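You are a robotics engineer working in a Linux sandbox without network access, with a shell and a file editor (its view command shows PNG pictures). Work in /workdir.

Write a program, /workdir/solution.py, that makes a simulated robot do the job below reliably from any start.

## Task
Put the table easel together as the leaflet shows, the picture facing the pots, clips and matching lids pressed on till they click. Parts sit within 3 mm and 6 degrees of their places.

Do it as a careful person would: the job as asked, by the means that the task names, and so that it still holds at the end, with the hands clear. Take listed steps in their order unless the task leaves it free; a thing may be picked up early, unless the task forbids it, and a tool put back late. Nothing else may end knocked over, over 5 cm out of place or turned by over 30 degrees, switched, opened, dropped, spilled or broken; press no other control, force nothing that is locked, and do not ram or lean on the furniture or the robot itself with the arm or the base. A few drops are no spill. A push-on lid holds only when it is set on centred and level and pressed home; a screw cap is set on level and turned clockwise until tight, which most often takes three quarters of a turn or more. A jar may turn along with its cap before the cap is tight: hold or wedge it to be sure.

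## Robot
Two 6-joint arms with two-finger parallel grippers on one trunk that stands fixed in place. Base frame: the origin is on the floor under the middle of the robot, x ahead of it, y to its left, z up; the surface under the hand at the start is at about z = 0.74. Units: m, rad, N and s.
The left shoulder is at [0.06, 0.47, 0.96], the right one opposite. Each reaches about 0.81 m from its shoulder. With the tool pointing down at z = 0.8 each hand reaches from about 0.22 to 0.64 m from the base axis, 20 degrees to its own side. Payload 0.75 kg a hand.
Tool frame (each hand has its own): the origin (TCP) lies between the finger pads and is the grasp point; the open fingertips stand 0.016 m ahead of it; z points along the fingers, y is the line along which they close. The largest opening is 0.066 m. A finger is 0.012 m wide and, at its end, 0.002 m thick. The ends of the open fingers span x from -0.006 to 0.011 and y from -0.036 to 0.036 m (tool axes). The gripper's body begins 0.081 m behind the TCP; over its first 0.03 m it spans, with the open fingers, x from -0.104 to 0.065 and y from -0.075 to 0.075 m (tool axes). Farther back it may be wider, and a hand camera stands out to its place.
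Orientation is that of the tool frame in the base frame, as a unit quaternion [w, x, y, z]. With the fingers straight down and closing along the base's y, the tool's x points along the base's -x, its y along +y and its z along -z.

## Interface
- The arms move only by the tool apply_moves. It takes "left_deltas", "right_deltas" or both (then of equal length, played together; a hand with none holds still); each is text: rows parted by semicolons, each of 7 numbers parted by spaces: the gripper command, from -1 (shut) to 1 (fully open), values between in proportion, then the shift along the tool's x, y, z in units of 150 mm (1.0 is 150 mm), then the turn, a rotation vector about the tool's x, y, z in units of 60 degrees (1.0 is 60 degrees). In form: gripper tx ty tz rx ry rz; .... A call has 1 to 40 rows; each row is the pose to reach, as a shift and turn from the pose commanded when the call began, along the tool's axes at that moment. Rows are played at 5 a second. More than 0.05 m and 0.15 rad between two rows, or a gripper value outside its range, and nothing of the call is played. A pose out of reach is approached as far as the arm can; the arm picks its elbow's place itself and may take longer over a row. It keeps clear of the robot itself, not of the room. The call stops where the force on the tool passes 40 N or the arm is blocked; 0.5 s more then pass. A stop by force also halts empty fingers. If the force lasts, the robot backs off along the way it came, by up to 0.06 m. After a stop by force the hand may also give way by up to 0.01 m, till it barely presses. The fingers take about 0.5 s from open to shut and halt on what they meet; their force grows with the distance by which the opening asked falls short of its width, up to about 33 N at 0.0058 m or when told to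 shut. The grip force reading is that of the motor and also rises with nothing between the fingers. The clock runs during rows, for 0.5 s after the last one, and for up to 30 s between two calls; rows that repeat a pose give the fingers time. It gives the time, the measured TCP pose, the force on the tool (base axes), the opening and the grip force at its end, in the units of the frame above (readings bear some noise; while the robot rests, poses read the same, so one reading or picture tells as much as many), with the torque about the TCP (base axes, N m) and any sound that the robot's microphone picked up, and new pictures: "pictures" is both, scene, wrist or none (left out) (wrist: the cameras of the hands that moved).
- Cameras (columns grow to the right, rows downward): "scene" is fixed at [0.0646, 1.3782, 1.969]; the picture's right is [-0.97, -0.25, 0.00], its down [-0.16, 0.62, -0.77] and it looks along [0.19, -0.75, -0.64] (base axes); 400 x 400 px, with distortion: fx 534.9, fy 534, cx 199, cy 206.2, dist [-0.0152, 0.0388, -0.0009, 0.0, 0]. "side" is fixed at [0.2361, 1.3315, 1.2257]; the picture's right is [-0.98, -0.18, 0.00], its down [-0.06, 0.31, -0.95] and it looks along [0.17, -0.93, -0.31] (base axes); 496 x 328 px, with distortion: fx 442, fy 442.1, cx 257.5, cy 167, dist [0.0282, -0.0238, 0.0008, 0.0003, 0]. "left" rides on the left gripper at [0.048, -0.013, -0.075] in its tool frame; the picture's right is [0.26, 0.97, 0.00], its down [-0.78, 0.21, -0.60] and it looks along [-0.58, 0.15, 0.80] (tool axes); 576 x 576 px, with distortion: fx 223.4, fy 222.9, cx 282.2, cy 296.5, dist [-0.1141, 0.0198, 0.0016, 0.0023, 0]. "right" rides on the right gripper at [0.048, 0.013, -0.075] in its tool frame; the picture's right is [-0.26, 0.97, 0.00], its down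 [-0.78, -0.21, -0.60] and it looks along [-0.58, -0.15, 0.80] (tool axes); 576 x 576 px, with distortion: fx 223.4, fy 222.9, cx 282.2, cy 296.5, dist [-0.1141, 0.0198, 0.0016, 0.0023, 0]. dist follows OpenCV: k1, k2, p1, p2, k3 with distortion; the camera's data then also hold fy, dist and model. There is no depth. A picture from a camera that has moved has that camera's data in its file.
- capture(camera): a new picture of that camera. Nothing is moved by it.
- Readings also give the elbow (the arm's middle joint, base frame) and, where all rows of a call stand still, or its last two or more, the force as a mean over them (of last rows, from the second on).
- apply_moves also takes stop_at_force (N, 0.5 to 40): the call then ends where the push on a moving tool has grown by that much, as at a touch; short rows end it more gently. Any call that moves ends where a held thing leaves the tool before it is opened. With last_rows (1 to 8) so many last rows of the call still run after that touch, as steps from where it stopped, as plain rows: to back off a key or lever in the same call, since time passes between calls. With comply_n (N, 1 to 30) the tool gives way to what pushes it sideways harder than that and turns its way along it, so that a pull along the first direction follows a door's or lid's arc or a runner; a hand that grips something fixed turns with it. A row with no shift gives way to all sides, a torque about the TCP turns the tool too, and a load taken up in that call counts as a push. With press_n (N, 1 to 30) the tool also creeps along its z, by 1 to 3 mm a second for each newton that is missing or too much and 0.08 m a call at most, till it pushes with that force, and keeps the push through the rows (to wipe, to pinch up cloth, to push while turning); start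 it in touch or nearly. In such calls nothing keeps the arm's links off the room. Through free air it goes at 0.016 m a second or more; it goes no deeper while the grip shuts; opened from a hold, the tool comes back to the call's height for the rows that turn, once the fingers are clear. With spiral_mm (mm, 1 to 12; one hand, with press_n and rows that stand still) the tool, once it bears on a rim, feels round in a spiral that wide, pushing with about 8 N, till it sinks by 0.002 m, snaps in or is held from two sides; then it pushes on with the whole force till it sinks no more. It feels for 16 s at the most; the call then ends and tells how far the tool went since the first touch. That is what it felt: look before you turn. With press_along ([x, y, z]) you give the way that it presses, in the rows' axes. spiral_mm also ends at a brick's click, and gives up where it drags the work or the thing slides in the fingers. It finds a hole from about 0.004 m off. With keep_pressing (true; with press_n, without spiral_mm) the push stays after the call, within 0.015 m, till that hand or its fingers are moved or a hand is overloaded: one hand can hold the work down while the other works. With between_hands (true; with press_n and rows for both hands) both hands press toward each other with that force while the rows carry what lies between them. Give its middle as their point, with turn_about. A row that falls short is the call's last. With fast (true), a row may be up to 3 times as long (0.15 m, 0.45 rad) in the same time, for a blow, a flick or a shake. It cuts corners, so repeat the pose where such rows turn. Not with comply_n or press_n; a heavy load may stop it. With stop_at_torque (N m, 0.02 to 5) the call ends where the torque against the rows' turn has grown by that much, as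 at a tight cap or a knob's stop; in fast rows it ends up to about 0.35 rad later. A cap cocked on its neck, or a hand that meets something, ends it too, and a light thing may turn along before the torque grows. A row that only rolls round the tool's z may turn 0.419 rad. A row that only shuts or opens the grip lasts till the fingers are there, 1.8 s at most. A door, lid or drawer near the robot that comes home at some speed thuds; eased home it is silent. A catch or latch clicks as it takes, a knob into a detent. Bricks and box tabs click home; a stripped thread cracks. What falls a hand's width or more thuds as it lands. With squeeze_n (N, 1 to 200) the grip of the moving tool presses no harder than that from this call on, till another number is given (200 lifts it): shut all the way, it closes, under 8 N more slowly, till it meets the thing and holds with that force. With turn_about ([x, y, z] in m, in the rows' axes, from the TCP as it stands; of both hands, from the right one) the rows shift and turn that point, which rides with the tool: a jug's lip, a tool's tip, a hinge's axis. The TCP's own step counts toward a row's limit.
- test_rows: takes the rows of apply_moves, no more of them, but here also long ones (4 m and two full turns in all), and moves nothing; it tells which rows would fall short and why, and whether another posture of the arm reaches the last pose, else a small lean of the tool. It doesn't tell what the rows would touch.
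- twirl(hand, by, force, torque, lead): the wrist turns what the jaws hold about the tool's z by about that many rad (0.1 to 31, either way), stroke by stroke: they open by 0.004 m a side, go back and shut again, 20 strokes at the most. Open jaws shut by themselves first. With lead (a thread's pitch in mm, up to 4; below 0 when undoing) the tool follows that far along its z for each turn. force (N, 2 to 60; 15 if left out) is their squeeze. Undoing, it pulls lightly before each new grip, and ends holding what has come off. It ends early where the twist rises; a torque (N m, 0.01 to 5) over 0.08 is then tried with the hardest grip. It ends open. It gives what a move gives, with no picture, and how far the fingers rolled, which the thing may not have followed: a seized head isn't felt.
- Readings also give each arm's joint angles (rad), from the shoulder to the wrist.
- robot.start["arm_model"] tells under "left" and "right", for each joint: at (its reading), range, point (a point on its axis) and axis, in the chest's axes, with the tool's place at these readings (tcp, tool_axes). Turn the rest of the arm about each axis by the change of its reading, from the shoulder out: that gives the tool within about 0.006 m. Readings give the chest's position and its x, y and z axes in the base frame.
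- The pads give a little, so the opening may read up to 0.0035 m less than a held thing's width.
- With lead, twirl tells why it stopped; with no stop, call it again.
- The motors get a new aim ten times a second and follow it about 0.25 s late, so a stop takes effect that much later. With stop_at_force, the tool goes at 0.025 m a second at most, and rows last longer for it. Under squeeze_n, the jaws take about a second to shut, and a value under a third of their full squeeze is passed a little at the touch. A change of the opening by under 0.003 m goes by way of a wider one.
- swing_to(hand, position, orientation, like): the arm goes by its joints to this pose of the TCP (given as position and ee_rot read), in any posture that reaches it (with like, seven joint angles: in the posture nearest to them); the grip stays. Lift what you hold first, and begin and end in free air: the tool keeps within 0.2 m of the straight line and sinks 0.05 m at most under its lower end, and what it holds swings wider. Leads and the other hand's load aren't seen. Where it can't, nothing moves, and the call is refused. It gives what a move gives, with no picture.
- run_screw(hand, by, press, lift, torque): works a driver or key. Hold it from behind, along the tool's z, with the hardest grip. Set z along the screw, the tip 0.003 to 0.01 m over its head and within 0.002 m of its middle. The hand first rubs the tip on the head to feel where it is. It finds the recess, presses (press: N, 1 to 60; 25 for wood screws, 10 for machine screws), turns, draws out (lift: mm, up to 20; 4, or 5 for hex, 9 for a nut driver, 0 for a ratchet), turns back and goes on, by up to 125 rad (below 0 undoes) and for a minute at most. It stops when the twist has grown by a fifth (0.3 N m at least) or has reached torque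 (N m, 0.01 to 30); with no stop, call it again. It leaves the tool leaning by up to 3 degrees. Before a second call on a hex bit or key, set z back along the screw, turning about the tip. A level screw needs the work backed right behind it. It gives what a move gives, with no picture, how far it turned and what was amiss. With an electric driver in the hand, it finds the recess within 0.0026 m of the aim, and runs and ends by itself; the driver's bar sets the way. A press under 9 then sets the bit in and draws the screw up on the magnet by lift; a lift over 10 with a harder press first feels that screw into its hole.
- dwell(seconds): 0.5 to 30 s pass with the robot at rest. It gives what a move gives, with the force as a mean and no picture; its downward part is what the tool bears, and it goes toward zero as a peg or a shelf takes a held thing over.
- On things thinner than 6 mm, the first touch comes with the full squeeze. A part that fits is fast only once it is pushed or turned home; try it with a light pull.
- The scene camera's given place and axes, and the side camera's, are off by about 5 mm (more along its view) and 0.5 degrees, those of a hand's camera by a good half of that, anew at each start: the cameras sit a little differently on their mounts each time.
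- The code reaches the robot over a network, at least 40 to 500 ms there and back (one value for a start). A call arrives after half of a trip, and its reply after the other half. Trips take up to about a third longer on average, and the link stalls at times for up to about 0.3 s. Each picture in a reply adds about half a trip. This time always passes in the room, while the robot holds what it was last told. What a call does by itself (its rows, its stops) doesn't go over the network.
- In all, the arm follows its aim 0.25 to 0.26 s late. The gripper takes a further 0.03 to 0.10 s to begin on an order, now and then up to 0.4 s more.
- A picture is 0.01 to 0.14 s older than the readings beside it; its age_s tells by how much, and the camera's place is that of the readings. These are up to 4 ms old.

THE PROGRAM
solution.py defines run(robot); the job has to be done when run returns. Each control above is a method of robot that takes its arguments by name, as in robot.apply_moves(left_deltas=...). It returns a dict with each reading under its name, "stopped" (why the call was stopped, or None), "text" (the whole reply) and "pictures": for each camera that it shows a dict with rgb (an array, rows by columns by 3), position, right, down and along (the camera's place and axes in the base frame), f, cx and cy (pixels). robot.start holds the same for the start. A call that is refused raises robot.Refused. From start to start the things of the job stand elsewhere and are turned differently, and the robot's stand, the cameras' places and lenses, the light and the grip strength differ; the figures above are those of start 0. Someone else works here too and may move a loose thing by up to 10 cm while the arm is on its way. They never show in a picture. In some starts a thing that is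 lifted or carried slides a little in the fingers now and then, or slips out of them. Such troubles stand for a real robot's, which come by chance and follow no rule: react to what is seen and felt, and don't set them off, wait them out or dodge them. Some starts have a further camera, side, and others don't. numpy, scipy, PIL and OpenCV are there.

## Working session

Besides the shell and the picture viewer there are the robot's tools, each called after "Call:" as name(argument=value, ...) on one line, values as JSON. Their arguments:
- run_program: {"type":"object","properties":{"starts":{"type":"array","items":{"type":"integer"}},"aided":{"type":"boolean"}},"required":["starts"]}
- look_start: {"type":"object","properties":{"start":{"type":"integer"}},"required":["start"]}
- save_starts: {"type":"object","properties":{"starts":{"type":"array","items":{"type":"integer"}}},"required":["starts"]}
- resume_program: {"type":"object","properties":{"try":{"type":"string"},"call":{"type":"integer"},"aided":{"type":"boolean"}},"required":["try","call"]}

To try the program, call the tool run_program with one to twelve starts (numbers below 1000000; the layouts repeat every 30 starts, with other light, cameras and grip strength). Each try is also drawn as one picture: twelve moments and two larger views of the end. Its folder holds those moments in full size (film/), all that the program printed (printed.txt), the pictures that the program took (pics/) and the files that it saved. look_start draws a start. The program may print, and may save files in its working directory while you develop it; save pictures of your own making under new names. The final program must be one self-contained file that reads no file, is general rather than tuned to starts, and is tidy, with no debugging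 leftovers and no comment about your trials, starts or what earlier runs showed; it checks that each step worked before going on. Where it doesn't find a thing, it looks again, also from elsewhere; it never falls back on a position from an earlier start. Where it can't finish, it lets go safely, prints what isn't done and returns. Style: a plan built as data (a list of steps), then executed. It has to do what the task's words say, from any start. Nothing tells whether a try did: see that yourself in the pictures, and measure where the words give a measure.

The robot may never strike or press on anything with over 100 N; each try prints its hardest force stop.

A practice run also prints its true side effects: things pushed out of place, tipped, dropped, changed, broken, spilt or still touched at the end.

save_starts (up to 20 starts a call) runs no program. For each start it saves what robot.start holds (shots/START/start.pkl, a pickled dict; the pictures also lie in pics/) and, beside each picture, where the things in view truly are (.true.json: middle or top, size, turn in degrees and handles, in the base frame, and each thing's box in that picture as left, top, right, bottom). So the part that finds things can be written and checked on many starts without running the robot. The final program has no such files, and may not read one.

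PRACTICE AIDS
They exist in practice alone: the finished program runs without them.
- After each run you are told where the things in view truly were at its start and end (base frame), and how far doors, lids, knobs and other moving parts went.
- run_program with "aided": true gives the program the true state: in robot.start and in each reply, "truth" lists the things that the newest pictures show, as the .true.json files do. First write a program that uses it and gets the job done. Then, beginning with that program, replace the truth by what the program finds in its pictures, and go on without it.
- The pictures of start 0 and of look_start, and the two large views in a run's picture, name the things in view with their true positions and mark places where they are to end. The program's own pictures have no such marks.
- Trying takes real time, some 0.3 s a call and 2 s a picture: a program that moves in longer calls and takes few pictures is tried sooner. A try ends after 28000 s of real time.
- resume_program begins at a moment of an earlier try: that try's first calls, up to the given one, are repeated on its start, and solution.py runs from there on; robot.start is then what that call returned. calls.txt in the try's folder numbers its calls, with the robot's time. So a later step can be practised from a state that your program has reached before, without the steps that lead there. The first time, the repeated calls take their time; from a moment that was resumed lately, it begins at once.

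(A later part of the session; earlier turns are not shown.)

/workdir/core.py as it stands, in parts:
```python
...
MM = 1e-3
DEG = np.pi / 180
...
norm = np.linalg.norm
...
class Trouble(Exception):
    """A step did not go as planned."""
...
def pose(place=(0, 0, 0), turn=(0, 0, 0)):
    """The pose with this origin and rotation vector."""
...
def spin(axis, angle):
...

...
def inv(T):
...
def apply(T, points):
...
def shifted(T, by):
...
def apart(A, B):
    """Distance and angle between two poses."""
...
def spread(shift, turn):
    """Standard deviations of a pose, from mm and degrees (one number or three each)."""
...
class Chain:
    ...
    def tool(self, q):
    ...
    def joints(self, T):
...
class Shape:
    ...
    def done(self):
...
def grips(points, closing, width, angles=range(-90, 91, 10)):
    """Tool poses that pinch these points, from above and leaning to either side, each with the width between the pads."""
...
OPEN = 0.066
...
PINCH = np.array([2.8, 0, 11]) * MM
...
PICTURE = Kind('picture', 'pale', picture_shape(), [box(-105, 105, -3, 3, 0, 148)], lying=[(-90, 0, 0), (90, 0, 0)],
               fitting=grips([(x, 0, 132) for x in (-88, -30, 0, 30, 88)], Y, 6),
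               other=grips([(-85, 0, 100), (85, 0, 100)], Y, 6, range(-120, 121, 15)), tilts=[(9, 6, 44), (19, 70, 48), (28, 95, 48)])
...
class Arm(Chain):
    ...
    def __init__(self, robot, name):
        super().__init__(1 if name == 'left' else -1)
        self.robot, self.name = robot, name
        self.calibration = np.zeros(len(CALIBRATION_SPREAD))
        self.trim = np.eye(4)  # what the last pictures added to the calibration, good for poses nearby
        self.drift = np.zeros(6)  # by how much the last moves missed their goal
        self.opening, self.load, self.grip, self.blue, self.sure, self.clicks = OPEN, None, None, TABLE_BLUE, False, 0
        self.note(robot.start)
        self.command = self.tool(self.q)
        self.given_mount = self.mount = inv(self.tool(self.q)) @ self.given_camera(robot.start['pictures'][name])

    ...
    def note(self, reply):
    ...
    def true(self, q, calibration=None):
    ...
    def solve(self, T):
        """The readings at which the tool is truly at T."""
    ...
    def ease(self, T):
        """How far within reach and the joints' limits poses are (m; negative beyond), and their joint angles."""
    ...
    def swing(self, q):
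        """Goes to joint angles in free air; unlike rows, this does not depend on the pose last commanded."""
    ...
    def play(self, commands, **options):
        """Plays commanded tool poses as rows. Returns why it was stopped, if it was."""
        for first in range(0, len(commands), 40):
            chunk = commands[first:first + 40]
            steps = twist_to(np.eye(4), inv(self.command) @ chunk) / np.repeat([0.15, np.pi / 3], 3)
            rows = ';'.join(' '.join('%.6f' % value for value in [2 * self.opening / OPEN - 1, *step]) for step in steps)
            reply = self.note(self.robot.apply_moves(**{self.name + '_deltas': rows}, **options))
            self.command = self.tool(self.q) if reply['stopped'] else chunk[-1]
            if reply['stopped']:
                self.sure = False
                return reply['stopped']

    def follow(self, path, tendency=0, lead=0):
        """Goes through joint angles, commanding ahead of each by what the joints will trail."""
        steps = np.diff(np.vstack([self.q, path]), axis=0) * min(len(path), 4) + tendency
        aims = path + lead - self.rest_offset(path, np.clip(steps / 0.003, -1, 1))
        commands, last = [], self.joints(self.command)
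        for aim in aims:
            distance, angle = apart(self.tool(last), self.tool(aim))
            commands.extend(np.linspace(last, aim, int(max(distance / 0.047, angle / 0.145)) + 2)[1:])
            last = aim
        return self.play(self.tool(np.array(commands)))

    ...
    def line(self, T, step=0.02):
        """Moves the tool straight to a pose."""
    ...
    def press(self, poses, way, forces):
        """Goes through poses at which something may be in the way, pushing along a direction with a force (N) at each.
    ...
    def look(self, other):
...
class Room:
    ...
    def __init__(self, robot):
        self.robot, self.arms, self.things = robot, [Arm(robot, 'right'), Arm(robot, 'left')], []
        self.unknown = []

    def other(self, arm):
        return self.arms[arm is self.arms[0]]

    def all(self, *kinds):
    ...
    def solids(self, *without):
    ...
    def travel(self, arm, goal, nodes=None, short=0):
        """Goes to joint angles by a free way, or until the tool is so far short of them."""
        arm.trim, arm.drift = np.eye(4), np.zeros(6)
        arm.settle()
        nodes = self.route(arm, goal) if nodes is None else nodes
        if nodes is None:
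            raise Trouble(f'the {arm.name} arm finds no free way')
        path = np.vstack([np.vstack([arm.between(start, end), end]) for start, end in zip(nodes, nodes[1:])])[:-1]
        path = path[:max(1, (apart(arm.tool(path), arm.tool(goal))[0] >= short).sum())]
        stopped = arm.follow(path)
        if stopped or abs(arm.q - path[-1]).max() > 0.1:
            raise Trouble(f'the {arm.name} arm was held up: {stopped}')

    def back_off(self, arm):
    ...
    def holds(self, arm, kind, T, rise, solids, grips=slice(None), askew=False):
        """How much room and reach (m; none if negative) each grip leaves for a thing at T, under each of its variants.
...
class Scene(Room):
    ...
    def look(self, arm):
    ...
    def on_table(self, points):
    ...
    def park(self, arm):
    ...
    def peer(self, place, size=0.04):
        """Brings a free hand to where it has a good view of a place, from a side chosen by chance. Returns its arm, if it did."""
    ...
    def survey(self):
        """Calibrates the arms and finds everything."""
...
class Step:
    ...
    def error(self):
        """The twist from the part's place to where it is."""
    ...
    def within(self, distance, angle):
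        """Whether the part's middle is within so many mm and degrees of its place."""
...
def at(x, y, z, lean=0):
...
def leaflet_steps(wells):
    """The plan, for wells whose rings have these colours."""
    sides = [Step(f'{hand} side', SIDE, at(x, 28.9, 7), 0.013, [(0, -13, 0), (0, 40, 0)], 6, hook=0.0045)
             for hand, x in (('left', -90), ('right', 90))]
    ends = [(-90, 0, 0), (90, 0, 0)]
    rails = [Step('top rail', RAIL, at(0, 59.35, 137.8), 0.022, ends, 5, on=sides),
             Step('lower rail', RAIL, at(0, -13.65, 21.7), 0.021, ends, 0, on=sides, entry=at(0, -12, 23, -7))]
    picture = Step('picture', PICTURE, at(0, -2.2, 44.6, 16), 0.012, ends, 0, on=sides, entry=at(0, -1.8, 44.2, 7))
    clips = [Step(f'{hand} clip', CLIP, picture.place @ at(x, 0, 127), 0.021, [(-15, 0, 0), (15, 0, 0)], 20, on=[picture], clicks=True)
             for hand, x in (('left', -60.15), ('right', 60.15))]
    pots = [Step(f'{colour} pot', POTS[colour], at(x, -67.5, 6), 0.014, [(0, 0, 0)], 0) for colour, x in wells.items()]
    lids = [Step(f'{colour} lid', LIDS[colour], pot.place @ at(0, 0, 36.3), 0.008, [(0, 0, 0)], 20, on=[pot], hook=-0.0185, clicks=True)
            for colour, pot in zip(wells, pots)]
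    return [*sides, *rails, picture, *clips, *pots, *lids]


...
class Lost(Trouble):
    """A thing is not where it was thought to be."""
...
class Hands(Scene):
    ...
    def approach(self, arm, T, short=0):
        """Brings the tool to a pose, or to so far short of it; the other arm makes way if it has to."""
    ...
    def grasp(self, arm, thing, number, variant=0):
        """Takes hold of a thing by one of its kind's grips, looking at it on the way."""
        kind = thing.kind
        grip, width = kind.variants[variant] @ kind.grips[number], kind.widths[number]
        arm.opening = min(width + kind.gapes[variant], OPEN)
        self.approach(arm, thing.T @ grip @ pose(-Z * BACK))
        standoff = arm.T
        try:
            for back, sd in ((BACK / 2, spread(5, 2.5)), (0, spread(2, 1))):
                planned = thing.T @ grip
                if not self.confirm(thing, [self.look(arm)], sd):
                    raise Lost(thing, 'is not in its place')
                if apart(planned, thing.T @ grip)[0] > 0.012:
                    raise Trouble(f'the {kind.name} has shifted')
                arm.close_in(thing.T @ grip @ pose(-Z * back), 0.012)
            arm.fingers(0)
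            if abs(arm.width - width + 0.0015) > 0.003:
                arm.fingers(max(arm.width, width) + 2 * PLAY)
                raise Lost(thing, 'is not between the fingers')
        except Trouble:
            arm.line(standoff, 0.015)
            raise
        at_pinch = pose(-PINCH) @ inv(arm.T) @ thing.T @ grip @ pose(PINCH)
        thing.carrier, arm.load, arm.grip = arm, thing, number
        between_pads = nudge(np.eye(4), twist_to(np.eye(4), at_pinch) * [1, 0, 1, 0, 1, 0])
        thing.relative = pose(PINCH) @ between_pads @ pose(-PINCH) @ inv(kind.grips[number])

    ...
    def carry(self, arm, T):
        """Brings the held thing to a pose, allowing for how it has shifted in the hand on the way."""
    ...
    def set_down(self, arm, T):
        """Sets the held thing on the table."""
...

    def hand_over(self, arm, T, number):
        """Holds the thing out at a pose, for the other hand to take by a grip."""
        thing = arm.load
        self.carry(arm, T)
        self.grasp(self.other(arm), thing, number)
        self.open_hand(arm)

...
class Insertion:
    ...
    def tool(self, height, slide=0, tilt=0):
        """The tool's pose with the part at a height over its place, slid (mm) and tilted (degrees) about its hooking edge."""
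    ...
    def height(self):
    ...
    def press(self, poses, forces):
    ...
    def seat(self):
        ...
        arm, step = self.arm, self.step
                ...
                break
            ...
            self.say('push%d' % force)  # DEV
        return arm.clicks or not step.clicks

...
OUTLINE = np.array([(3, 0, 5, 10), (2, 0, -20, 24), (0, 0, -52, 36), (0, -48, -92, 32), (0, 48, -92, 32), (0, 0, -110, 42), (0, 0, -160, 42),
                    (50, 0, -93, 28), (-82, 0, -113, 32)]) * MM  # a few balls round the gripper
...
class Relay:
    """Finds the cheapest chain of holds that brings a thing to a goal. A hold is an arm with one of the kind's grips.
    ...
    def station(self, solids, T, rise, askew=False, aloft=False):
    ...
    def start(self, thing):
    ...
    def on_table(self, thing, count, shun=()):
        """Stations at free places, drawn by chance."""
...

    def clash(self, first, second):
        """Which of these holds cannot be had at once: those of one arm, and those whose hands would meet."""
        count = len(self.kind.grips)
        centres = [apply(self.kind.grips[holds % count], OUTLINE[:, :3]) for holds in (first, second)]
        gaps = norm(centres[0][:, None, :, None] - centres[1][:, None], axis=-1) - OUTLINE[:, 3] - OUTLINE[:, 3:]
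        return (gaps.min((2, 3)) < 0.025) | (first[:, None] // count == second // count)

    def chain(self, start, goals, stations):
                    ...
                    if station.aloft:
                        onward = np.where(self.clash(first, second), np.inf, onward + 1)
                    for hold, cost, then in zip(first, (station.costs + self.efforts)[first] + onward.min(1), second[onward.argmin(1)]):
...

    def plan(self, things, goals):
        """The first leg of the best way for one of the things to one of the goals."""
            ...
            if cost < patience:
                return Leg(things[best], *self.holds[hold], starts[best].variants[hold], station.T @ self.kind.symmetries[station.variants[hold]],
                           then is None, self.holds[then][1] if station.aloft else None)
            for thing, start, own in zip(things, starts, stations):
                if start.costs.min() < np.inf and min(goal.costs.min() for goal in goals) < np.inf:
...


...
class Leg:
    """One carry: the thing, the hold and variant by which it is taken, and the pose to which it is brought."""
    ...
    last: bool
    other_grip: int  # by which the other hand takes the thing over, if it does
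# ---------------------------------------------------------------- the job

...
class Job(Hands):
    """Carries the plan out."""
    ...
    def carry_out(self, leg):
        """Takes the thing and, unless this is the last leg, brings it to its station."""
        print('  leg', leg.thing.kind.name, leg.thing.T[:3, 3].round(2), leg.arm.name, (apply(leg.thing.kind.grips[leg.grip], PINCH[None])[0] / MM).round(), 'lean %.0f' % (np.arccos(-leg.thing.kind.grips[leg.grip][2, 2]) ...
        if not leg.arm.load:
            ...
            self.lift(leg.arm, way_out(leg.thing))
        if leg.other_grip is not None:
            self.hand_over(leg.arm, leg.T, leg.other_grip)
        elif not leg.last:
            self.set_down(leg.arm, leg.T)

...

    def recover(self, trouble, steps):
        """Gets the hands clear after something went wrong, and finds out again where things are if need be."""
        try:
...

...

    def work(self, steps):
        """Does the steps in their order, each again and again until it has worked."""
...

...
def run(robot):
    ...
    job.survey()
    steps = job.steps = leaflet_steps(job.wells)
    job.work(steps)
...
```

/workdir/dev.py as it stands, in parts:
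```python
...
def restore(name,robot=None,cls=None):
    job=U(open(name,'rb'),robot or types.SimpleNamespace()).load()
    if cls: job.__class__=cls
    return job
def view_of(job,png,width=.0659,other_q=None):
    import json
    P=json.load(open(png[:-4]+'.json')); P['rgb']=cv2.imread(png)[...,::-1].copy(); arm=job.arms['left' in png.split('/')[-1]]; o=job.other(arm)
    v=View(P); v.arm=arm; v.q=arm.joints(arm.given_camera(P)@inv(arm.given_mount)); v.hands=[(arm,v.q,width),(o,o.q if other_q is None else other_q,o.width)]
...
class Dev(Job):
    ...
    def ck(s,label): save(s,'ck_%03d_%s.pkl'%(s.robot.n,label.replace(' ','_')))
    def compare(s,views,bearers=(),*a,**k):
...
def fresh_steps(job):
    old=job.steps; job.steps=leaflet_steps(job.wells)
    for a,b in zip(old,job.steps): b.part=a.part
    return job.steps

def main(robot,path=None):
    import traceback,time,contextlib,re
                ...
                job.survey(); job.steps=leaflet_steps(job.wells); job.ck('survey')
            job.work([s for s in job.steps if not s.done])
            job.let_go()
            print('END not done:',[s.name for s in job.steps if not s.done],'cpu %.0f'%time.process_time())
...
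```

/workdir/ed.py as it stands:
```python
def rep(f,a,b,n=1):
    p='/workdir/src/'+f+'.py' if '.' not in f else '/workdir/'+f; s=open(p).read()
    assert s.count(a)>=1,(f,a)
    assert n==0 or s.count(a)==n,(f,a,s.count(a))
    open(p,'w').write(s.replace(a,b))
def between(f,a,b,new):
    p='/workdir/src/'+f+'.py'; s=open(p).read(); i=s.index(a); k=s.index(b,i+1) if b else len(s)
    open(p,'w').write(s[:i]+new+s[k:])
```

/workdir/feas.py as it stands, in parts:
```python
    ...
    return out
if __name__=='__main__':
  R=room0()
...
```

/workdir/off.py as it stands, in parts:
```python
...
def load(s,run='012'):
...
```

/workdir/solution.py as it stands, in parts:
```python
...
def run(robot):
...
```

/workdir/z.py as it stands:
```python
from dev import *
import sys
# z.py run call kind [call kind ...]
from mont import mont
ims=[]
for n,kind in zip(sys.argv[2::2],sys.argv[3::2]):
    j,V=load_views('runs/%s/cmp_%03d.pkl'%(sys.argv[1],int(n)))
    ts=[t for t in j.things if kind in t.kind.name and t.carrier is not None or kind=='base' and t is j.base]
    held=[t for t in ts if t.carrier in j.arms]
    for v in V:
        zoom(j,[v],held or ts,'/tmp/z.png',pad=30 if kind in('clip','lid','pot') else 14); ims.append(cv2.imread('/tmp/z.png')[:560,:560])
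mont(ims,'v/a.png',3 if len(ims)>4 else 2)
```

```bash
cd /workdir; sed -n '84,88p' runs/031_start21/calls.txt; python3 - <<'E'
from ed import *
rep('g_arm',"""        self.robot, self.name = robot, name
""","""        self.robot, self.name, self.partner = robot, name, None
""")
rep('g_arm',"""            self.command = self.tool(self.q) if reply['stopped'] else chunk[-1]
            if reply['stopped']:
                self.sure = False
                return reply['stopped']
""","""            self.command = chunk[-1]
            if reply['stopped']:
                self.partner.note(reply)
                for arm in (self, self.partner):
                    arm.command, arm.sure = arm.tool(arm.q), False
                return reply['stopped']
""")
rep('g_arm',"""        commands, last = [], self.joints(self.command)
""","""        commands, last = [], self.q + (self.joints(self.command) - self.q + np.pi) % (2 * np.pi) - np.pi
""")
rep('h_room',"""        self.unknown = []

    def other(self, arm):
        return self.arms[arm is self.arms[0]]
""","""        self.unknown = []  # solids that fill places where there may be something
        self.arms[0].partner, self.arms[1].partner = self.arms[::-1]
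""")
import re,glob
for f in glob.glob('src/*.py'):
    s=open(f).read()
    s=re.sub(r'(self|job)\.other\(arm\)','arm.partner',s)
    open(f,'w').write(s)
rep('h_room',"""            raise Trouble(f'the {arm.name} arm was held up: {stopped}')
""","""            raise Trouble(f'the {arm.name} arm was held up' + (f': {stopped}' if stopped else ''))
        if apart(arm.T, arm.true(path[-1]))[0] > 0.011:
            print('  resync', arm.q - path[-1])  # DEV
            arm.swing(path[-1])
""")
rep('k_hand',"""        goal, other = arm.solve(T), arm.partner
""","""        (ease, goal), other = arm.ease(T), arm.partner
        if ease < -0.01:
            raise Trouble(f'the {arm.name} arm does not reach that far')
""")
rep('k_hand',"""    def hand_over(self, arm, T, number):
        \"\"\"Holds the thing out at a pose, for the other hand to take by a grip.\"\"\"
        thing = arm.load
        self.carry(arm, T)
        self.grasp(arm.partner, thing, number)
""","""    def hand_over(self, arm, T, number, variant):
        \"\"\"Holds the thing out at a pose, for the other hand to take by a grip.\"\"\"
        self.carry(arm, T)
        self.grasp(arm.partner, arm.load, number, variant)
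""")
rep('k_hand',"""            if abs(arm.width - width + 0.0015) > 0.003:
""","""            print('  width', arm.width)  # DEV
            if abs(arm.width - width + 0.0015) > 0.003:
""")
rep('k_relay',"""    def clash(self, first, second):
        \"\"\"Which of these holds cannot be had at once: those of one arm, and those whose hands would meet.\"\"\"
        count = len(self.kind.grips)
        centres = [apply(self.kind.grips[holds % count], OUTLINE[:, :3]) for holds in (first, second)]
""","""    def clash(self, station, first, second):
        \"\"\"Which of these holds cannot be had at once: those of one arm, and those whose hands would meet.\"\"\"
        kind, count = self.kind, len(self.kind.grips)
        centres = [apply(kind.variants[station.variants[holds]] @ kind.grips[holds % count], OUTLINE[:, :3]) for holds in (first, second)]
""")
rep('k_relay',"self.clash(first, second)","self.clash(station, first, second)")
rep('k_relay',"""                return Leg(things[best], *self.holds[hold], starts[best].variants[hold], station.T @ self.kind.symmetries[station.variants[hold]],
                           then is None, self.holds[then][1] if station.aloft else None)
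""","""                T = station.T @ self.kind.symmetries[station.variants[hold]]
                taker = (self.holds[then][1], abs(station.variants[then] - station.variants[hold])) if station.aloft else None
                return Leg(things[best], *self.holds[hold], starts[best].variants[hold], T, then is None, taker)
""")
rep('k_relay',"""    other_grip: int  # by which the other hand takes the thing over, if it does
""","""    taker: tuple  # the grip and variant by which the other hand takes the thing over, if it does


""")
rep('l_job',"leg.last, leg.other_grip)  # DEV","leg.last, leg.taker)  # DEV")
rep('l_job',"""        if leg.other_grip is not None:
            self.hand_over(leg.arm, leg.T, leg.other_grip)
""","""        if leg.taker:
            self.hand_over(leg.arm, leg.T, *leg.taker)
""")
rep('k_insert',"return arm.clicks or not step.clicks","return arm.clicks if step.clicks else self.height() < 0.004")
rep('j_plan',"0.014, [(0, 0, 0)], 0) for colour","0.014, [(0, 0, 0)], 0, hook=0.019) for colour")
rep('dev.py',"o=job.other(arm)","o=job.arms[arm is job.arms[0]]")
rep('dev.py',"""    if cls: job.__class__=cls
""","""    if cls: job.__class__=cls
    job.arms[0].partner,job.arms[1].partner=job.arms[::-1]
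""")
rep('dev.py',"for a,b in zip(old,job.steps): b.part=a.part","for a,b in zip(old,job.steps): b.part,b.done=a.part,a.done")
rep('dev.py',"""            job.work([s for s in job.steps if not s.done])
""","""            else: fresh_steps(job)
            job.work([s for s in job.steps if not s.done and (not only or any(o in s.name for o in only))])
""")
rep('dev.py',"def main(robot,path=None):","def main(robot,path=None,only=()):")
E
cat > build.py <<'E'
import glob,sys,re
def source(skip=()): return ''.join(open(f).read() for f in sorted(glob.glob('/workdir/src/*.py')) if not any(s in f for s in skip))
def clean(s):
    s=''.join(l for l in s.splitlines(True) if '# DEV' not in l).replace('job.steps = ','')
    s=re.sub(r'\n\n\n+(?=    )','\n\n',s)
    return re.sub(r'\n\n\n\n+','\n\n\n',s).rstrip()+'\n'
if __name__=='__main__':
    open('/workdir/core.py','w').write(source())
    if len(sys.argv)>1: open('/workdir/solution.py','w').write(clean(source()))
E
python3 build.py; grep -n 'other(' src/*.py paper.py why.py z.py; ls runs/031_start23/ck*hover*; grep -n '^[a-z]* pot' runs/031_start23/log.txt
```

```text
84 169.3 s capture
85 170.9 s apply_moves
86 172.2 s apply_moves
87 173.6 s apply_moves
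88 175.3 s apply_moves
runs/031_start23/ck_056_hover.pkl
runs/031_start23/ck_081_hover.pkl
runs/031_start23/ck_134_hover.pkl
runs/031_start23/ck_172_hover.pkl
runs/031_start23/ck_198_hover.pkl
runs/031_start23/ck_223_hover.pkl
runs/031_start23/ck_249_hover.pkl
runs/031_start23/ck_275_hover.pkl
runs/031_start23/ck_332_hover.pkl
runs/031_start23/ck_379_hover.pkl
runs/031_start23/ck_455_hover.pkl
runs/031_start23/ck_480_hover.pkl
runs/031_start23/ck_515_hover.pkl
runs/031_start23/ck_540_hover.pkl
runs/031_start23/ck_566_hover.pkl
115:yellow pot
144:yellow pot
165:red pot
169:red pot
199:red pot
202:red pot
217:brown pot
```

```bash
cd /workdir; cat > mk.sh <<'E'
#!/bin/bash
# mk.sh run_start/ck_NNN [only...]
p=$1; shift; o=""; for x in "$@"; do o="$o'$x',"; done
printf "import sys; sys.path.insert(0,'/workdir')\nfrom dev import *\ndef run(robot): main(robot,'$p',($o))\n" > /workdir/solution.py
E
chmod +x mk.sh; ./mk.sh 031_start23/ck_275 pot; cat solution.py
```

```text
import sys; sys.path.insert(0,'/workdir')
from dev import *
def run(robot): main(robot,'031_start23/ck_275',('pot',))
```

Call:
resume_program(try="031_start23", call=275)

```text
start 23: the program ran to its end; ended at 699 s after 84 calls; force stops 0; side effects: none; picture: runs/033_start23/film.png
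truly, at the start (base frame, m): easel base middle [0.422, 0.1, 0.75], turned 173.0 degrees; green easel side middle [0.49, -0.222, 0.833], turned -90.0 degrees; green easel side middle [0.489, -0.292, 0.833], turned -90.0 degrees; orange cross rail middle [0.262, 0.453, 0.757], turned -110.0 degrees; orange cross rail middle [0.622, 0.297, 0.757], turned 91.0 degrees; picture board middle [0.487, 0.378, 0.828], turned -66.0 degrees; yellow paint pot middle [0.699, -0.215, 0.762], turned -51.0 degrees; red paint pot middle [0.608, 0.049, 0.762], turned -5.0 degrees; brown paint pot middle [0.319, -0.076, 0.762], turned 94.0 degrees; black picture clip middle [0.311, 0.298, 0.755], turned 67.0 degrees; black picture clip middle [0.261, 0.282, 0.755], turned 5.0 degrees; yellow pot lid middle [0.593, -0.078, 0.746], turned -105.0 degrees; red pot lid middle [0.446, -0.113, 0.746], turned -114.0 degrees; brown pot lid middle [0.279, -0.422, 0.746], turned 9.0 degrees; slotted rest middle [0.439, 0.357, 0.753], turned -66.0 degrees; slotted block middle [0.5, -0.257, 0.755], turned -90.0 degrees
truly, at the end (base frame, m): easel base middle [0.384, 0.075, 0.75], turned -41.0 degrees; green easel side middle [0.335, 0.156, 0.823], turned -41.0 degrees; green easel side middle [0.471, 0.039, 0.823], turned -40.0 degrees; orange cross rail middle [0.375, 0.065, 0.779], turned -41.0 degrees; orange cross rail middle [0.423, 0.12, 0.895], turned 139.0 degrees; picture board middle [0.394, 0.088, 0.855], turned -41.0 degrees; yellow paint pot middle [0.283, 0.072, 0.768], turned 37.0 degrees; red paint pot middle [0.341, 0.025, 0.768], turned 71.0 degrees; brown paint pot middle [0.397, -0.024, 0.768], turned -2.0 degrees; black picture clip middle [0.453, 0.065, 0.92],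 turned -41.0 degrees; black picture clip middle [0.362, 0.143, 0.92], turned -40.0 degrees; yellow pot lid middle [0.593, -0.078, 0.746], turned -105.0 degrees; red pot lid middle [0.446, -0.113, 0.746], turned -114.0 degrees; brown pot lid middle [0.279, -0.422, 0.746], turned 9.0 degrees; slotted rest middle [0.439, 0.357, 0.753], turned -66.0 degrees; slotted block middle [0.5, -0.256, 0.755], turned -91.0 degrees
the red pot is not in its place
END not done: ['yellow lid', 'red lid', 'brown lid'] cpu 15
```

```bash
cd /workdir; cat runs/033_start23/log.txt | grep -v 'line  \|confirm\|ease  ' | cut -c1-150 | head -70
```

```text
  base [0.38 0.08] -39 -> [0.38 0.08] -39 []
yellow pot
  leg yellow pot [0.28 0.07 0.77] right [ 0.  0. 25.] lean 35 variant 0 [0.27 0.07 0.75] True None
    look   [[-2.0, 1.0, 25.8]] [-0.5 -0.4  0.4] [ -9.6 -18.7   2.7] [0.9  0.67]
    close  [[-6.0, 1.4, 26.8]] [0.4 5.2 0.2] [ 2.1  4.1 -3. ] []
    close  [[-5.6, -1.5, 17.4]] [-0.3  5.1 -0. ] [1.6 3.6 4.7] []
    in     [[1.7, -0.5, 0.6]] [-0.5 -0.1  0.1] [ -6.9 -14.    4.5] []
    look   [[-0.1, 0.3, 1.0]] [0.1 1.2 0.1] [ -6.9 -14.    4.5] [0.89 0.63]
    down   [[-0.2, 0.1, 0.8]] [-0.2  0.3  0. ] [-12.5 -23.8  13.2] []
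    left [ 0.7 -1.1 -0.4 -0.3 -1.  -0. ] [np.float64(0.7), np.float64(0.71)]
red pot
  leg red pot [0.6  0.05 0.74] left [ 0.  0. 25.] lean 45 variant 7 [0.34 0.03 0.75] True None
the red pot is not in its place
red pot
  leg red pot [ 0.64 -0.04  0.74] right [ 0.  0. 25.] lean 45 variant 15 [0.34 0.03 0.75] True None
  width 0.0387
    look   [[-3.3, 0.9, 24.8]] [-1.6  0.2 -0. ] [ -9.7 -12.1   4.6] [0.92 0.68]
    close  [[-5.4, 1.0, 23.3]] [0.1 5.1 0.1] [ 1.9 -0.4  3.2] []
    close  [[-5.7, 1.6, 22.2]] [ 0.1  5.1 -0.1] [ 6.   6.8 -0.7] []
    in     [[2.0, -1.4, -0.6]] [-0.5 -0.5 -0.1] [-10.  -15.8   7.4] []
    look   [[-1.4, 0.4, 0.6]] [-0.5  0.2 -0.3] [-10.  -15.8   7.4] [0.91 0.78]
    down   [[-1.0, 0.3, 0.3]] [-0.3  0.1 -0.1] [-4.  -7.4  8. ] []
    left [-0.2  0.4 -0.3 -0.5 -0.1 -0. ] [np.float64(0.66), np.float64(0.66)]
brown pot
  leg brown pot [ 0.31 -0.07  0.74] right [ 0.  0. 25.] lean 0 variant 0 [ 0.39 -0.02  0.75] True None
  width 0.0384
    look   [[-2.6, 2.8, 24.9]] [0.5 0.2 0.2] [-14.5 -19.6   1.4] [0.92 0.66]
    close  [[-7.8, 1.0, 25.8]] [-0.   5.1  0.1] [12.9 19.5 -3.8] []
    close  [[-7.7, 1.1, 23.3]] [0.  5.3 0.1] [11.9 17.1 -1.7] []
    in     [[3.0, -1.2, -0.5]] [-0.3 -0.5 -0.1] [-12.9 -20.4   3.8] []
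    look   [[0.2, 0.1, -0.6]] [-0.5 -1.   0.6] [-12.9 -20.4   3.8] [0.91 0.64]
    down   [[-0.4, 0.6, -0.9]] [0.1 0.1 0.1] [-0.2 -1.7  9.4] []
    left [-0.3  1.4 -1.4  1.3 -0.   0. ] [np.float64(0.76), np.float64(0.76)]
END not done: ['yellow lid', 'red lid', 'brown lid'] cpu 15
```

```bash
cd /workdir; cat > solution.py <<'E'
def run(robot):
    print(robot.start['right_width'],robot.start['right_grasp_force'],robot.start['right_ft_force'])
    r=robot.dwell(seconds=1); print(r['right_width'],r['right_grasp_force'])
    robot.capture(camera='right')
E
```

```text
(no output)
```

Call:
resume_program(try="031_start21", call=86)

```text
start 21: the program ran to its end; ended at 174 s after 2 calls; force stops 0; side effects: ea base is still touched; picture: runs/034_start21/film.png
truly, at the start (base frame, m): easel base middle [0.571, 0.046, 0.75], turned -2.0 degrees; green easel side middle [0.623, -0.137, 0.833], turned -115.0 degrees; green easel side middle [0.594, -0.201, 0.833], turned -115.0 degrees; orange cross rail middle [0.641, 0.293, 0.757], turned -76.0 degrees; orange cross rail middle [0.5, 0.313, 0.771], turned -76.0 degrees; picture board middle [0.601, 0.339, 0.828], turned -76.0 degrees; yellow paint pot middle [0.367, -0.059, 0.762], turned 0.0 degrees; red paint pot middle [0.324, 0.109, 0.762], turned -69.0 degrees; brown paint pot middle [0.427, -0.346, 0.762], turned 78.0 degrees; black picture clip middle [0.405, 0.405, 0.755], turned -87.0 degrees; black picture clip middle [0.358, 0.188, 0.755], turned -55.0 degrees; yellow pot lid middle [0.547, -0.321, 0.746], turned -33.0 degrees; red pot lid middle [0.374, -0.163, 0.746], turned 180.0 degrees; brown pot lid middle [0.473, -0.163, 0.746], turned 133.0 degrees; slotted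 rest middle [0.55, 0.326, 0.753], turned -76.0 degrees
truly, at the end (base frame, m): easel base middle [0.573, 0.047, 0.75], turned -2.0 degrees; green easel side middle [0.623, -0.137, 0.833], turned -115.0 degrees; green easel side middle [0.594, -0.201, 0.833], turned -115.0 degrees; orange cross rail middle [0.589, 0.542, 0.757], turned -170.0 degrees; orange cross rail middle [0.499, 0.313, 0.771], turned -76.0 degrees; picture board middle [0.6, 0.339, 0.828], turned -76.0 degrees; yellow paint pot middle [0.367, -0.059, 0.762], turned 0.0 degrees; red paint pot middle [0.293, 0.302, 0.762], turned -117.0 degrees; brown paint pot middle [0.427, -0.346, 0.762], turned 78.0 degrees; black picture clip middle [0.405, 0.405, 0.755], turned -87.0 degrees; black picture clip middle [0.387, 0.294, 0.755], turned -156.0 degrees; yellow pot lid middle [0.547, -0.321, 0.746], turned -33.0 degrees; red pot lid middle [0.374, -0.163, 0.746], turned 180.0 degrees; brown pot lid middle [0.473, -0.163, 0.746], turned 133.0 degrees; slotted block middle [0.618, -0.174, 0.755], turned -115.0 degrees; easel leaflet middle [0.849, 0.057, 0.873], turned -85.0 degrees
0.0345 33.0 [-0.6, 3.0, -0.1]
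0.0345 32.4
```

```bash
cd /workdir; for d in runs/031_start* runs/030_start{1,25}; do echo $d; awk '/^picture/{p="pic"} /^left clip/{p="lc"} /^right clip/{p="rc"} /^[a-z]* pot/{p=""} /^    left/{if(p!="")print p,$0}' $d/log.txt | sed 's/np.float64//g' | awk '{if($1=="pic"){n=split($0,a,"["); print "  pic ["a[4]} else print " ",$0}' | cut -c1-130; done
```

```text
runs/031_start10
runs/031_start16
  pic [ 0.2 -0.4 -0.5 -0.1 -0.1 -0.3] 
  lc     left [ 0.1 -0.5  0.3 -0.2  0.  -0. ] [ 0.4 -0.4  0.4 -1.4 -0.7 -0.3] [(0.87)]
  rc     left [ 0.5 -1.3  0.4 -0.3 -0.1 -0. ] [ 0.3 -0.4  0.3  0.1 -0.1 -0.2] [(0.88)]
runs/031_start18
  pic [-1.6  1.3 -1.   0.4 -0.1 -0.1] 
  lc     left [-2.1  0.1  0.2  0.4 -0.  -0.1] [-2.  -0.3  0.2  0.8  0.2 -0.9] [(0.89)]
  rc     left [-1.  -3.9  0.7 -1.  -0.2  0.2] [-1.4 -1.2  0.3 -0.3  0.1  0.4] [(0.86)]
runs/031_start2
  pic [-0.4  0.4  0.6  0.2  0.1 -0.1] 
  lc     left [-0.4 -2.3  0.5 -0.6 -0.1 -0.1] [-0.5 -0.4  0.1  1.1  0.3 -0.1] [(0.91)]
  rc     left [-1.  -3.4  1.  -1.2  0.1 -0.1] [-0.6 -1.4  0.  -2.1  0.2 -0.1] [(0.87)]
runs/031_start21
  pic [-0.1  1.8  0.2  0.5 -0.   0. ] 
  lc     left [-1.   0.8  0.4  0.4  0.1 -0. ] [-0.5  0.2  0.3  0.6 -0.4  0. ] [(0.79), (0.8)]
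  rc     left [-1.5 -2.4  1.2 -0.8  0.1 -0.2] [-0.7 -0.4  0.3 -0.  -0.2 -0.7] [(0.82), (0.81)]
runs/031_start23
  pic [-0.5  2.1  0.2  0.5 -0.2  0. ] 
  lc     left [-0.3  0.4  0.1  0.1 -0.2  0.2] [-0.9  0.1  0.   0.1 -0.2 -0.1] [(0.81), (0.82)]
  rc     left [-0.7 -1.3  0.3 -0.4 -0.1  0. ] [-1.1  0.   0.4  0.2 -0.1 -0.1] [(0.82), (0.84)]
runs/031_start26
  pic [ 1.2  1.6 -0.   0.5 -0.1  0.1] 
  lc     left [0.1 0.9 0.3 0.3 0.  0.1] [-0.1  0.3  0.7  0.3  0.1  0.1] [(0.84), (0.85)]
  rc     left [-0.2  0.1  0.1  0.3 -0.   0.2] [-0.1 -0.1  0.4  0.7 -0.1 -0.1] [(0.9)]
runs/031_start7
  pic [-0.6  1.9  0.2  0.5 -0.   0.1] 
  lc     left [-0.2  0.1  0.4  0.2  0.   0.1] [-0.3 -0.   0.5  0.2 -0.  -0.7] [(0.82), (0.82)]
  rc     left [-1.5 -3.2  0.5 -1.  -0.1  0.2] [-1.8 -0.7  0.2 -0.8 -0.2  0.1] [(0.85), (0.86)]
runs/030_start1
runs/030_start25awk: fatal: cannot open file `runs/030_start1/log.txt' for reading: No such file or directory
awk: fatal: cannot open file `runs/030_start25/log.txt' for reading: No such file or directory
```

```bash
cd /workdir; for s in 7 18 21; do sed -n '/^picture/,/^[a-z]* pot/p' runs/031_start$s/log.txt | grep -v 'line  \|confirm\|close' | sed 's/np.float64//g' | cut -c1-150; done
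```

```text
picture
  leg picture [0.64 0.25 0.75] left [  0.   0. 132.] lean 10 variant 4 [0.43 0.07 0.78] True None
    look   [[-2.2, -1.2, 24.4], [-2.2, -1.3, 24.3]] [-0.4  0.  -0. ] [ 19.  -16.1   1.4] [0.9  0.72 0.83 0.8 ]
    in     [[-1.4, 1.3, 1.9], [-1.4, 1.2, 1.3]] [ 0.2  0.2 -0. ] [ 4.2 -3.4  5.7] []
    look   [[-1.2, 0.9, -0.1], [-1.2, 0.4, -1.2]] [ 0.2  0.3 -0.2] [ 4.2 -3.4  5.7] [0.9  0.74 0.8  0.76]
    down   [[-0.3, 0.5, -0.8], [-0.3, 0.4, -1.4]] [ 0.2  0.2 -0. ] [ 9.  -7.4 10.6] []
    ease   [[0.1, 0.1, -1.1], [0.1, -0.1, -1.3]] [ 0.1  0.1 -0.1] [11.1 -9.3  5. ] []
    left [-0.4  0.  -0.5 -0.6 -0.2 -0.4] [-0.4  0.7 -0.4  0.  -0.1  0.1] [-0.6  1.9  0.2  0.5 -0.   0.1] [(0.94)]
left clip
  leg clip [0.5  0.42 0.74] left [ 0.  0. 20.] lean 0 variant 0 [0.39 0.12 0.91] True None
    look   [[-1.7, -0.9, 38.0], [-1.7, -0.6, 38.4]] [-0.5 -0.7  0.6] [ 17.3 -11.6   2.2] [0.95 0.94 0.75]
    in     [[0.1, 0.0, 11.3], [0.1, 0.0, 11.3]] [-0.3  0.  -0. ] [ 3.7 -2.5  5.3] []
    look   [[0.0, 0.3, 11.1], [0.0, 0.1, 11.1]] [-0.2  0.  -0.3] [ 3.7 -2.5  5.3] [0.95 0.94 0.77]
   #265 apply_moves stopped: None ['heard: snap']
    down   [[0.1, -0.7, 0.1], [0.1, -0.7, 0.2]] [-0.2 -0.1 -0.1] [ 3.9 -1.  12.8] []
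    ease   [[0.2, -0.8, -0.0], [0.2, -0.8, 0.1]] [-0.2 -0.1 -0.1] [-5.5  4.7  6.2] []
    left [-0.2  0.1  0.4  0.2  0.   0.1] [-0.3 -0.   0.5  0.2 -0.  -0.7] [(0.82), (0.82)]
right clip
  leg clip [ 0.29 -0.1   0.74] left [ 0.  0. 20.] lean 20 variant 1 [0.5  0.07 0.91] True None
    look   [[-1.8, 1.2, 34.5], [-1.8, 1.3, 34.1]] [0.  0.7 0.3] [ 4.1 -2.6  6. ] [0.92 0.87 0.85]
    in     [[-0.7, -0.0, 10.5], [-0.7, -0.1, 10.5]] [ 0.  0. -0.] [ 4.3 -2.1  6. ] []
    look   [[-0.7, -0.1, 10.1], [-0.7, -0.3, 10.3]] [-0.3 -0.3 -0.4] [ 4.3 -2.1  6. ] [0.93 0.83 0.81]
   #291 apply_moves stopped: None ['heard: snap']
    down   [[-1.0, -0.6, -0.1], [-1.0, -0.6, -0.2]] [-0.1  0.2 -0.1] [ 5.6 -2.9  8.5] []
    ease   [[-1.2, -1.3, -0.8], [-1.2, -1.2, -0.9]] [-0.1  0.   0.2] [-15.6  12.    0.6] []
    ease   [[-1.0, -1.5, -0.8], [-1.0, -1.5, -0.8]] [ 0.  -0.  -0.1] [-7.2  5.3  3.6] []
    left [-1.5 -3.2  0.5 -1.  -0.1  0.2] [-1.8 -0.7  0.2 -0.8 -0.2  0.1] [(0.85), (0.86)]
yellow pot
picture
  leg picture [0.7  0.28 0.76] left [  0.   0. 132.] lean 50 variant 0 [0.46 0.01 0.78] True None
    look   [[-1.7, 0.8, 19.8], [-1.7, 3.3, 19.7]] [-0.6  0.   0.8] [-0.4 -2.4  3.5] [0.82 0.68 0.82 0.91]
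    in     [[-1.2, 1.0, 0.8], [-1.2, -0.0, 0.5]] [ 0.   0.1 -0.3] [-4.5  8.5  3.7] []
    look   [[-2.0, 2.0, -0.2], [-2.0, 0.5, 0.0]] [-0.  -0.1 -0.5] [-4.5  8.5  3.7] [0.84 0.71 0.79 0.94]
    down   [[-0.1, -0.0, -0.0], [-0.1, -1.0, 0.6]] [-0.1 -0.2 -0.3] [-2.9  4.7  5.1] []
    ease   [[-0.5, -1.6, 1.3], [-0.5, -2.0, 0.7]] [-0.   0.2 -0.1] [-7.2 14.5  0.1] []
    left [ 0.4  0.8  0.4  0.5  1.3 -0.8] [ 0.9  0.4 -0.5 -0.3 -0.4 -0.2] [-1.6  1.3 -1.   0.4 -0.1 -0.1] [(0.87)]
left clip
  leg clip [0.45 0.16 0.74] left [ 0.  0. 20.] lean 0 variant 0 [0.4  0.06 0.91] True None
    look   [[-0.8, 0.2, 38.1], [-0.8, 0.6, 38.3]] [ 0.6 -0.3  0.7] [-13.3  13.9  -3.5] [0.92 0.92 0.81]
    in     [[0.1, 0.0, 12.8], [0.1, 0.0, 12.8]] [ 0. -0.  0.] [ 1.8 -1.8  6.4] []
    look   [[1.1, -0.2, 11.8], [1.1, -0.0, 11.6]] [-0.7  0.5  0.3] [ 1.8 -1.8  6.4] [0.91 0.92 0.77]
   #321 apply_moves stopped: None ['heard: snap']
    down   [[0.2, 1.1, 0.4], [0.2, 1.1, 0.3]] [ 0.2  0.2 -0. ] [ 3.7 -1.5 10.5] []
    ease   [[1.5, 1.1, 0.8], [1.5, 0.9, 0.9]] [ 0.  -0.1 -0.3] [-14.2  13.1  -2.1] []
    ease   [[0.4, 1.4, 1.0], [0.4, 1.2, 1.0]] [ 0.   0.  -0.3] [-14.5  13.2  -1.3] []
    left [-2.1  0.1  0.2  0.4 -0.  -0.1] [-2.  -0.3  0.2  0.8  0.2 -0.9] [(0.89)]
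right clip
  leg clip [ 0.33 -0.19  0.74] left [ 0.  0. 20.] lean 40 variant 0 [0.52 0.04 0.91] True None
    look   [[2.0, -0.9, 37.1], [2.0, -0.4, 37.1]] [0.3 0.1 1. ] [ 14.8 -15.8  -1.9] [0.95 0.89 0.78]
    in     [[1.8, 0.1, 10.1], [1.8, 0.2, 10.1]] [-0.  -0.1  0.2] [ 2.4 -2.2  5.7] []
    look   [[2.4, -0.7, 9.1], [2.4, -1.1, 8.9]] [-1.   0.5 -0.9] [ 2.4 -2.2  5.7] [0.94 0.91 0.86]
   #349 apply_moves stopped: None ['heard: snap']
    down   [[1.5, 0.5, -0.8], [1.5, 0.4, -0.8]] [-0.1 -0.1 -0.2] [-3.5  4.8  6.3] []
    ease   [[-0.4, 1.7, -0.6], [-0.4, 1.5, -0.6]] [-0.1 -0.2 -0.3] [-12.8  13.4  -1.2] []
    left [-1.  -3.9  0.7 -1.  -0.2  0.2] [-1.4 -1.2  0.3 -0.3  0.1  0.4] [(0.86)]
yellow pot
picture
  leg picture [0.59 0.34 0.75] left [  0.   0. 132.] lean 20 variant 0 [0.41 0.08 0.78] True None
    look   [[-5.2, 0.2, 26.7], [-5.3, 1.3, 23.3]] [0.1 1.1 0.3] [-2.5  1.5  3.2] [0.86 0.67 0.81 0.81]
    in     [[0.2, 1.6, 1.1], [0.2, 1.7, 1.0]] [0.3 0.  0. ] [ 0.8 -0.4  4.3] []
    look   [[-0.6, 1.0, -0.3], [-0.6, 0.7, -1.2]] [ 0.2  0.3 -0.1] [ 0.8 -0.4  4.3] [0.86 0.61 0.77 0.76]
    down   [[1.0, 0.7, -1.2], [1.0, 0.3, -1.0]] [ 0.1 -0.1 -0.1] [ 4.3 -3.   8.6] []
    ease   [[1.7, 0.9, -1.6], [1.7, 0.5, -0.7]] [ 0.1 -0.3 -0.1] [ 3.4 -2.9  6.9] []
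    ease   [[2.0, 0.5, -1.6], [2.0, 0.8, -0.7]] [ 0.1 -0.3  0.1] [ 4.8 -3.8  8. ] []
    ease   [[2.3, 0.3, -1.8], [2.3, 1.0, -0.5]] [ 0.1 -0.4  0.2] [0.3 1.2 3.3] []
    left [-1.2  0.5  0.4  0.3  0.2  0.3] [ 0.4  0.5 -0.3  0.2 -0.2 -0.3] [-0.1  1.8  0.2  0.5 -0.   0. ] [(0.89)]
left clip
  leg clip [0.38 0.3  0.74] left [ 0.  0. 20.] lean 0 variant 0 [0.37 0.13 0.91] True None
    look   [[1.1, -0.5, 38.4], [1.1, -0.6, 38.7]] [-0.8 -0.5 -0.2] [-9.5  8.8 -1.5] [0.95 0.94 0.81]
    in     [[-0.4, 0.2, 12.4], [-0.4, 0.3, 12.4]] [0.  0.1 0.2] [ 2.4 -0.4  5.5] []
    look   [[-1.0, -0.2, 12.1], [-1.0, 0.0, 12.0]] [-0.2  0.2  0.4] [ 2.4 -0.4  5.5] [0.94 0.94 0.77]
   #292 apply_moves stopped: None ['heard: snap']
    down   [[-0.6, -0.6, -0.5], [-0.6, -0.6, -0.6]] [0.  0.2 0. ] [ 3.2 -0.1  8.4] []
    ease   [[-0.2, -0.7, -0.6], [-0.2, -0.7, -0.6]] [-0.1  0.   0.1] [ 6.5 -3.9  6. ] []
    left [-1.   0.8  0.4  0.4  0.1 -0. ] [-0.5  0.2  0.3  0.6 -0.4  0. ] [(0.79), (0.8)]
right clip
  leg clip [0.4  0.41 0.74] left [ 0.  0. 20.] lean 10 variant 0 [0.48 0.09 0.91] True None
    look   [[0.4, 0.7, 37.1], [0.4, 1.3, 37.1]] [0.9 0.1 1.3] [-16.9  12.6  -5.4] [0.9  0.89 0.79]
    in     [[0.0, 0.5, 10.3], [0.0, 0.5, 10.1]] [0.  0.3 0. ] [ 2.6 -1.5  5.6] []
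    look   [[-0.8, 0.4, 10.7], [-0.8, 0.6, 10.2]] [0.1 0.9 0.4] [ 2.6 -1.5  5.6] [0.89 0.91 0.77]
   #317 apply_moves stopped: None ['heard: snap']
    down   [[-0.4, 0.6, -0.7], [-0.4, 0.6, -0.8]] [ 0.1  0.4 -0. ] [1.8 0.6 8.4] []
    ease   [[-1.2, 0.3, -0.9], [-1.2, 0.3, -1.1]] [-0.   0.3 -0.1] [-8.7  8.1  3.6] []
    ease   [[-0.9, 0.1, -0.8], [-0.9, 0.1, -0.9]] [ 0.   0.2 -0.1] [-13.4  10.8   0.4] []
    left [-1.5 -2.4  1.2 -0.8  0.1 -0.2] [-0.7 -0.4  0.3 -0.  -0.2 -0.7] [(0.82), (0.81)]
yellow pot
```

```bash
cd /workdir; ls shots/0 shots/0/pics 2>/dev/null | head -20; python3 -c "
import json,glob
f=glob.glob('shots/0/**/*scene.true.json',recursive=True)[0]; d=json.load(open(f)); print(type(d)); 
for t in (d if isinstance(d,list) else d.get('things',d))[:7]: print(t)
"
```

```text
shots/0:
pics
start.pkl

shots/0/pics:
000_left.json
000_left.png
000_left.true.json
000_right.json
000_right.png
000_right.true.json
000_scene.json
000_scene.png
000_scene.true.json
000_side.json
000_side.png
000_side.true.json
<class 'dict'>
{'name': 'easel base', 'centre': [0.438, 0.041, 0.75], 'size': [0.26, 0.205, 0.02], 'yaw': -92.0, 'tilt': 0, 'foot_top_z': [0.74, 0.76], 'box': [146, 190, 224, 253]}
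{'name': 'green easel side', 'centre': [0.505, -0.204, 0.833], 'size': [0.009, 0.127, 0.153], 'yaw': -89.0, 'tilt': 0, 'foot_top_z': [0.757, 0.91], 'box': [173, 138, 203, 174]}
{'name': 'green easel side', 'centre': [0.507, -0.274, 0.833], 'size': [0.009, 0.127, 0.153], 'yaw': -89.0, 'tilt': 0, 'foot_top_z': [0.757, 0.91], 'box': [177, 128, 192, 141]}
{'name': 'orange cross rail', 'centre': [0.29, 0.259, 0.757], 'size': [0.22, 0.009, 0.034], 'yaw': -85.0, 'tilt': 0, 'foot_top_z': [0.74, 0.774], 'box': [207, 242, 221, 302]}
{'name': 'orange cross rail', 'centre': [0.551, 0.375, 0.757], 'size': [0.22, 0.009, 0.034], 'yaw': 119.0, 'tilt': 0, 'foot_top_z': [0.74, 0.774], 'box': [114, 253, 129, 314]}
{'name': 'picture board', 'centre': [0.511, 0.344, 0.828], 'size': [0.21, 0.006, 0.148], 'yaw': -73.0, 'tilt': 0, 'foot_top_z': [0.754, 0.902], 'box': [131, 219, 140, 305]}
{'name': 'yellow paint pot', 'centre': [0.671, -0.292, 0.762], 'size': [0.04, 0.04, 0.044], 'yaw': 22.0, 'tilt': 0, 'foot_top_z': [0.74, 0.784], 'box': [147, 147, 157, 161]}
```

```bash
cd /workdir; python3 - <<'E'
from ed import *
rep('k_hand',"if abs(arm.width - width + 0.0015) > 0.003:","if not -0.0045 < arm.width - width < 0.003:")
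rep('j_plan',"at(0, -2.2, 44.6, 16)","at(0, -0.6, 44.6, 15)")
rep('l_job',"""    def recover(self, trouble, steps):
""","""    def push_back(self, step):
        \"\"\"With shut fingers, pushes the foot of the picture back until it lies against the sides.\"\"\"
        spot = self.base.T @ step.place @ at(0, -3, 32)
        turns = np.array(list(itertools.product(range(-50, 51, 25), range(100, 141, 10), range(0, 360, 30)))) * DEG
        tools = spot @ spin(Z, turns[:, 0]) @ spin(X, -turns[:, 1]) @ spin(Z, turns[:, 2]) @ pose(-PINCH - Z * 0.0065)
        way, options = spot[:3, 1], []
        for arm in self.arms:
            ease, q = arm.ease(np.array([shifted(tools, -way * 0.02), tools]))
            space = np.minimum(self.space(arm, q[0], self.solids(), 0), self.space(arm, q[1], self.solids(step.part), 0))
            merits = np.minimum(np.minimum(ease.min(0), 0.02), space) + 0.005 * tools[:, :3, 2] @ way
            options.append((merits.max(), arm.side, arm, tools[merits.argmax()]))
        merit, _, arm, tool = max(options)
        print('  push', arm.name, merit, tool[:3, 2] @ way)  # DEV
        if merit < 0.008:
            raise Trouble(f'no hand reaches the foot of the {step.name}')
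        arm.opening, tool = 0, inv(self.base.T) @ tool
        self.approach(arm, shifted(self.base.T @ tool, -way * 0.02))
        if self.compare([self.look(arm)], [step.part])[self.base] < 0.6:
            raise Lost(self.base, 'cannot be made out')
        arm.press(shifted(self.base.T @ tool, np.outer(np.arange(-16, 3, 2) * MM, way)), way, np.linspace(-4, 2, 10).clip(0))
        print('  pushed', (inv(self.base.T @ tool) @ arm.T)[:3, 3] @ tool[:3, :3].T / MM)  # DEV
        arm.line(shifted(self.base.T @ tool, -way * 0.025))
        arm.opening = OPEN

    def look_over(self, steps):
        \"\"\"Sets the picture right if pressing the clips on has levered its foot forward, and sees that every part is still there.\"\"\"
        picture = next(step for step in steps if step.kind is PICTURE)
        for _ in range(2):
            if picture.error()[1] < -1.5 * MM:
                self.push_back(picture)
                self.compare([self.look(arm) for arm in self.arms], [picture.part])
                print('    picture', (picture.error() / spread(1, 1)).round(1))  # DEV
        unseen = list(steps)
        for _ in range(4):
            if unseen and self.peer(np.mean([step.part.middle for step in unseen], 0), 0.08):
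                quality = self.compare([self.look(arm) for arm in self.arms], [step.part for step in steps])
                print('    over', *[f'{quality[step.part]:.2f}:{norm(step.error()[:3]) / MM:.1f}' for step in steps])  # DEV
                unseen = [step for step in unseen if quality[step.part] < 0.5 or not step.within(3, 6)]
        for step in steps:
            step.done = step not in unseen

    def recover(self, trouble, steps):
""")
between('l_job',"    def work(self, steps):",None,'''    def attempt(self, task, subject, steps):
        """Does a task, again and again until it has worked. False if it never does."""
        for self.setbacks in range(9):
            try:
                task(subject)
                return True
            except (Trouble, self.robot.Refused) as trouble:
                print(trouble)
                self.ck('trouble')  # DEV
                try:
                    self.recover(trouble, steps)
                except (Trouble, self.robot.Refused) as more:
                    print(more)
                self.unknown = []
        return False

    def work(self, steps):
        """Places the base, does the steps in their order and looks the easel over; it stops at a task that can't be done."""
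        tasks = [(self.place_base, steps), *[(self.do, step) for step in steps], (self.look_over, steps)]
        return all(self.attempt(task, subject, steps) for task, subject in tasks)

    def prepare(self):
        """Finds everything and returns the plan, or None."""
        for _ in range(3):
            try:
                self.survey()
                return leaflet_steps(self.wells)
            except (Trouble, self.robot.Refused) as trouble:
                print(trouble)

    def let_go(self):
        """Sets down whatever is still held and takes the hands away."""
        for arm in self.arms * 2:
            try:
                if arm.load:
                    relay = Relay(self, arm.load.kind)
                    leg = relay.plan([arm.load], relay.on_table(arm.load, 40))
                    self.set_down(arm, leg.T)
                self.park(arm)
            except (Trouble, self.robot.Refused) as trouble:
                print(trouble)


def run(robot):
    job = Job(robot)
    steps = job.prepare()
    if steps is None:
        print('Nothing is done: the parts could not be made out.')
        return
    job.work(steps)
    job.let_go()
    left = [step.name for step in steps if not step.done]
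    print('Not done: ' + ', '.join(left) if left else 'The easel is put together.')
''')
rep('dev.py',"""            job.work([s for s in job.steps if not s.done and (not only or any(o in s.name for o in only))])
""","""            if path:
                all(job.attempt(job.do,s,job.steps) for s in job.steps if not s.done and (not only or any(o in s.name for o in only))) and not only and job.attempt(job.look_over,job.steps,job.steps)
            else: job.work(job.steps)
""")
E
python3 build.py; ls runs/031_start18/ck*lid*; ./mk.sh 031_start18/$(basename $(ls runs/031_start18/ck*lid* | tail -1) | cut -c1-6); cat solution.py
```

```text
runs/031_start18/ck_456_yellow_lid.pkl
runs/031_start18/ck_491_red_lid.pkl
runs/031_start18/ck_516_brown_lid.pkl
import sys; sys.path.insert(0,'/workdir')
from dev import *
def run(robot): main(robot,'031_start18/ck_516',())
```

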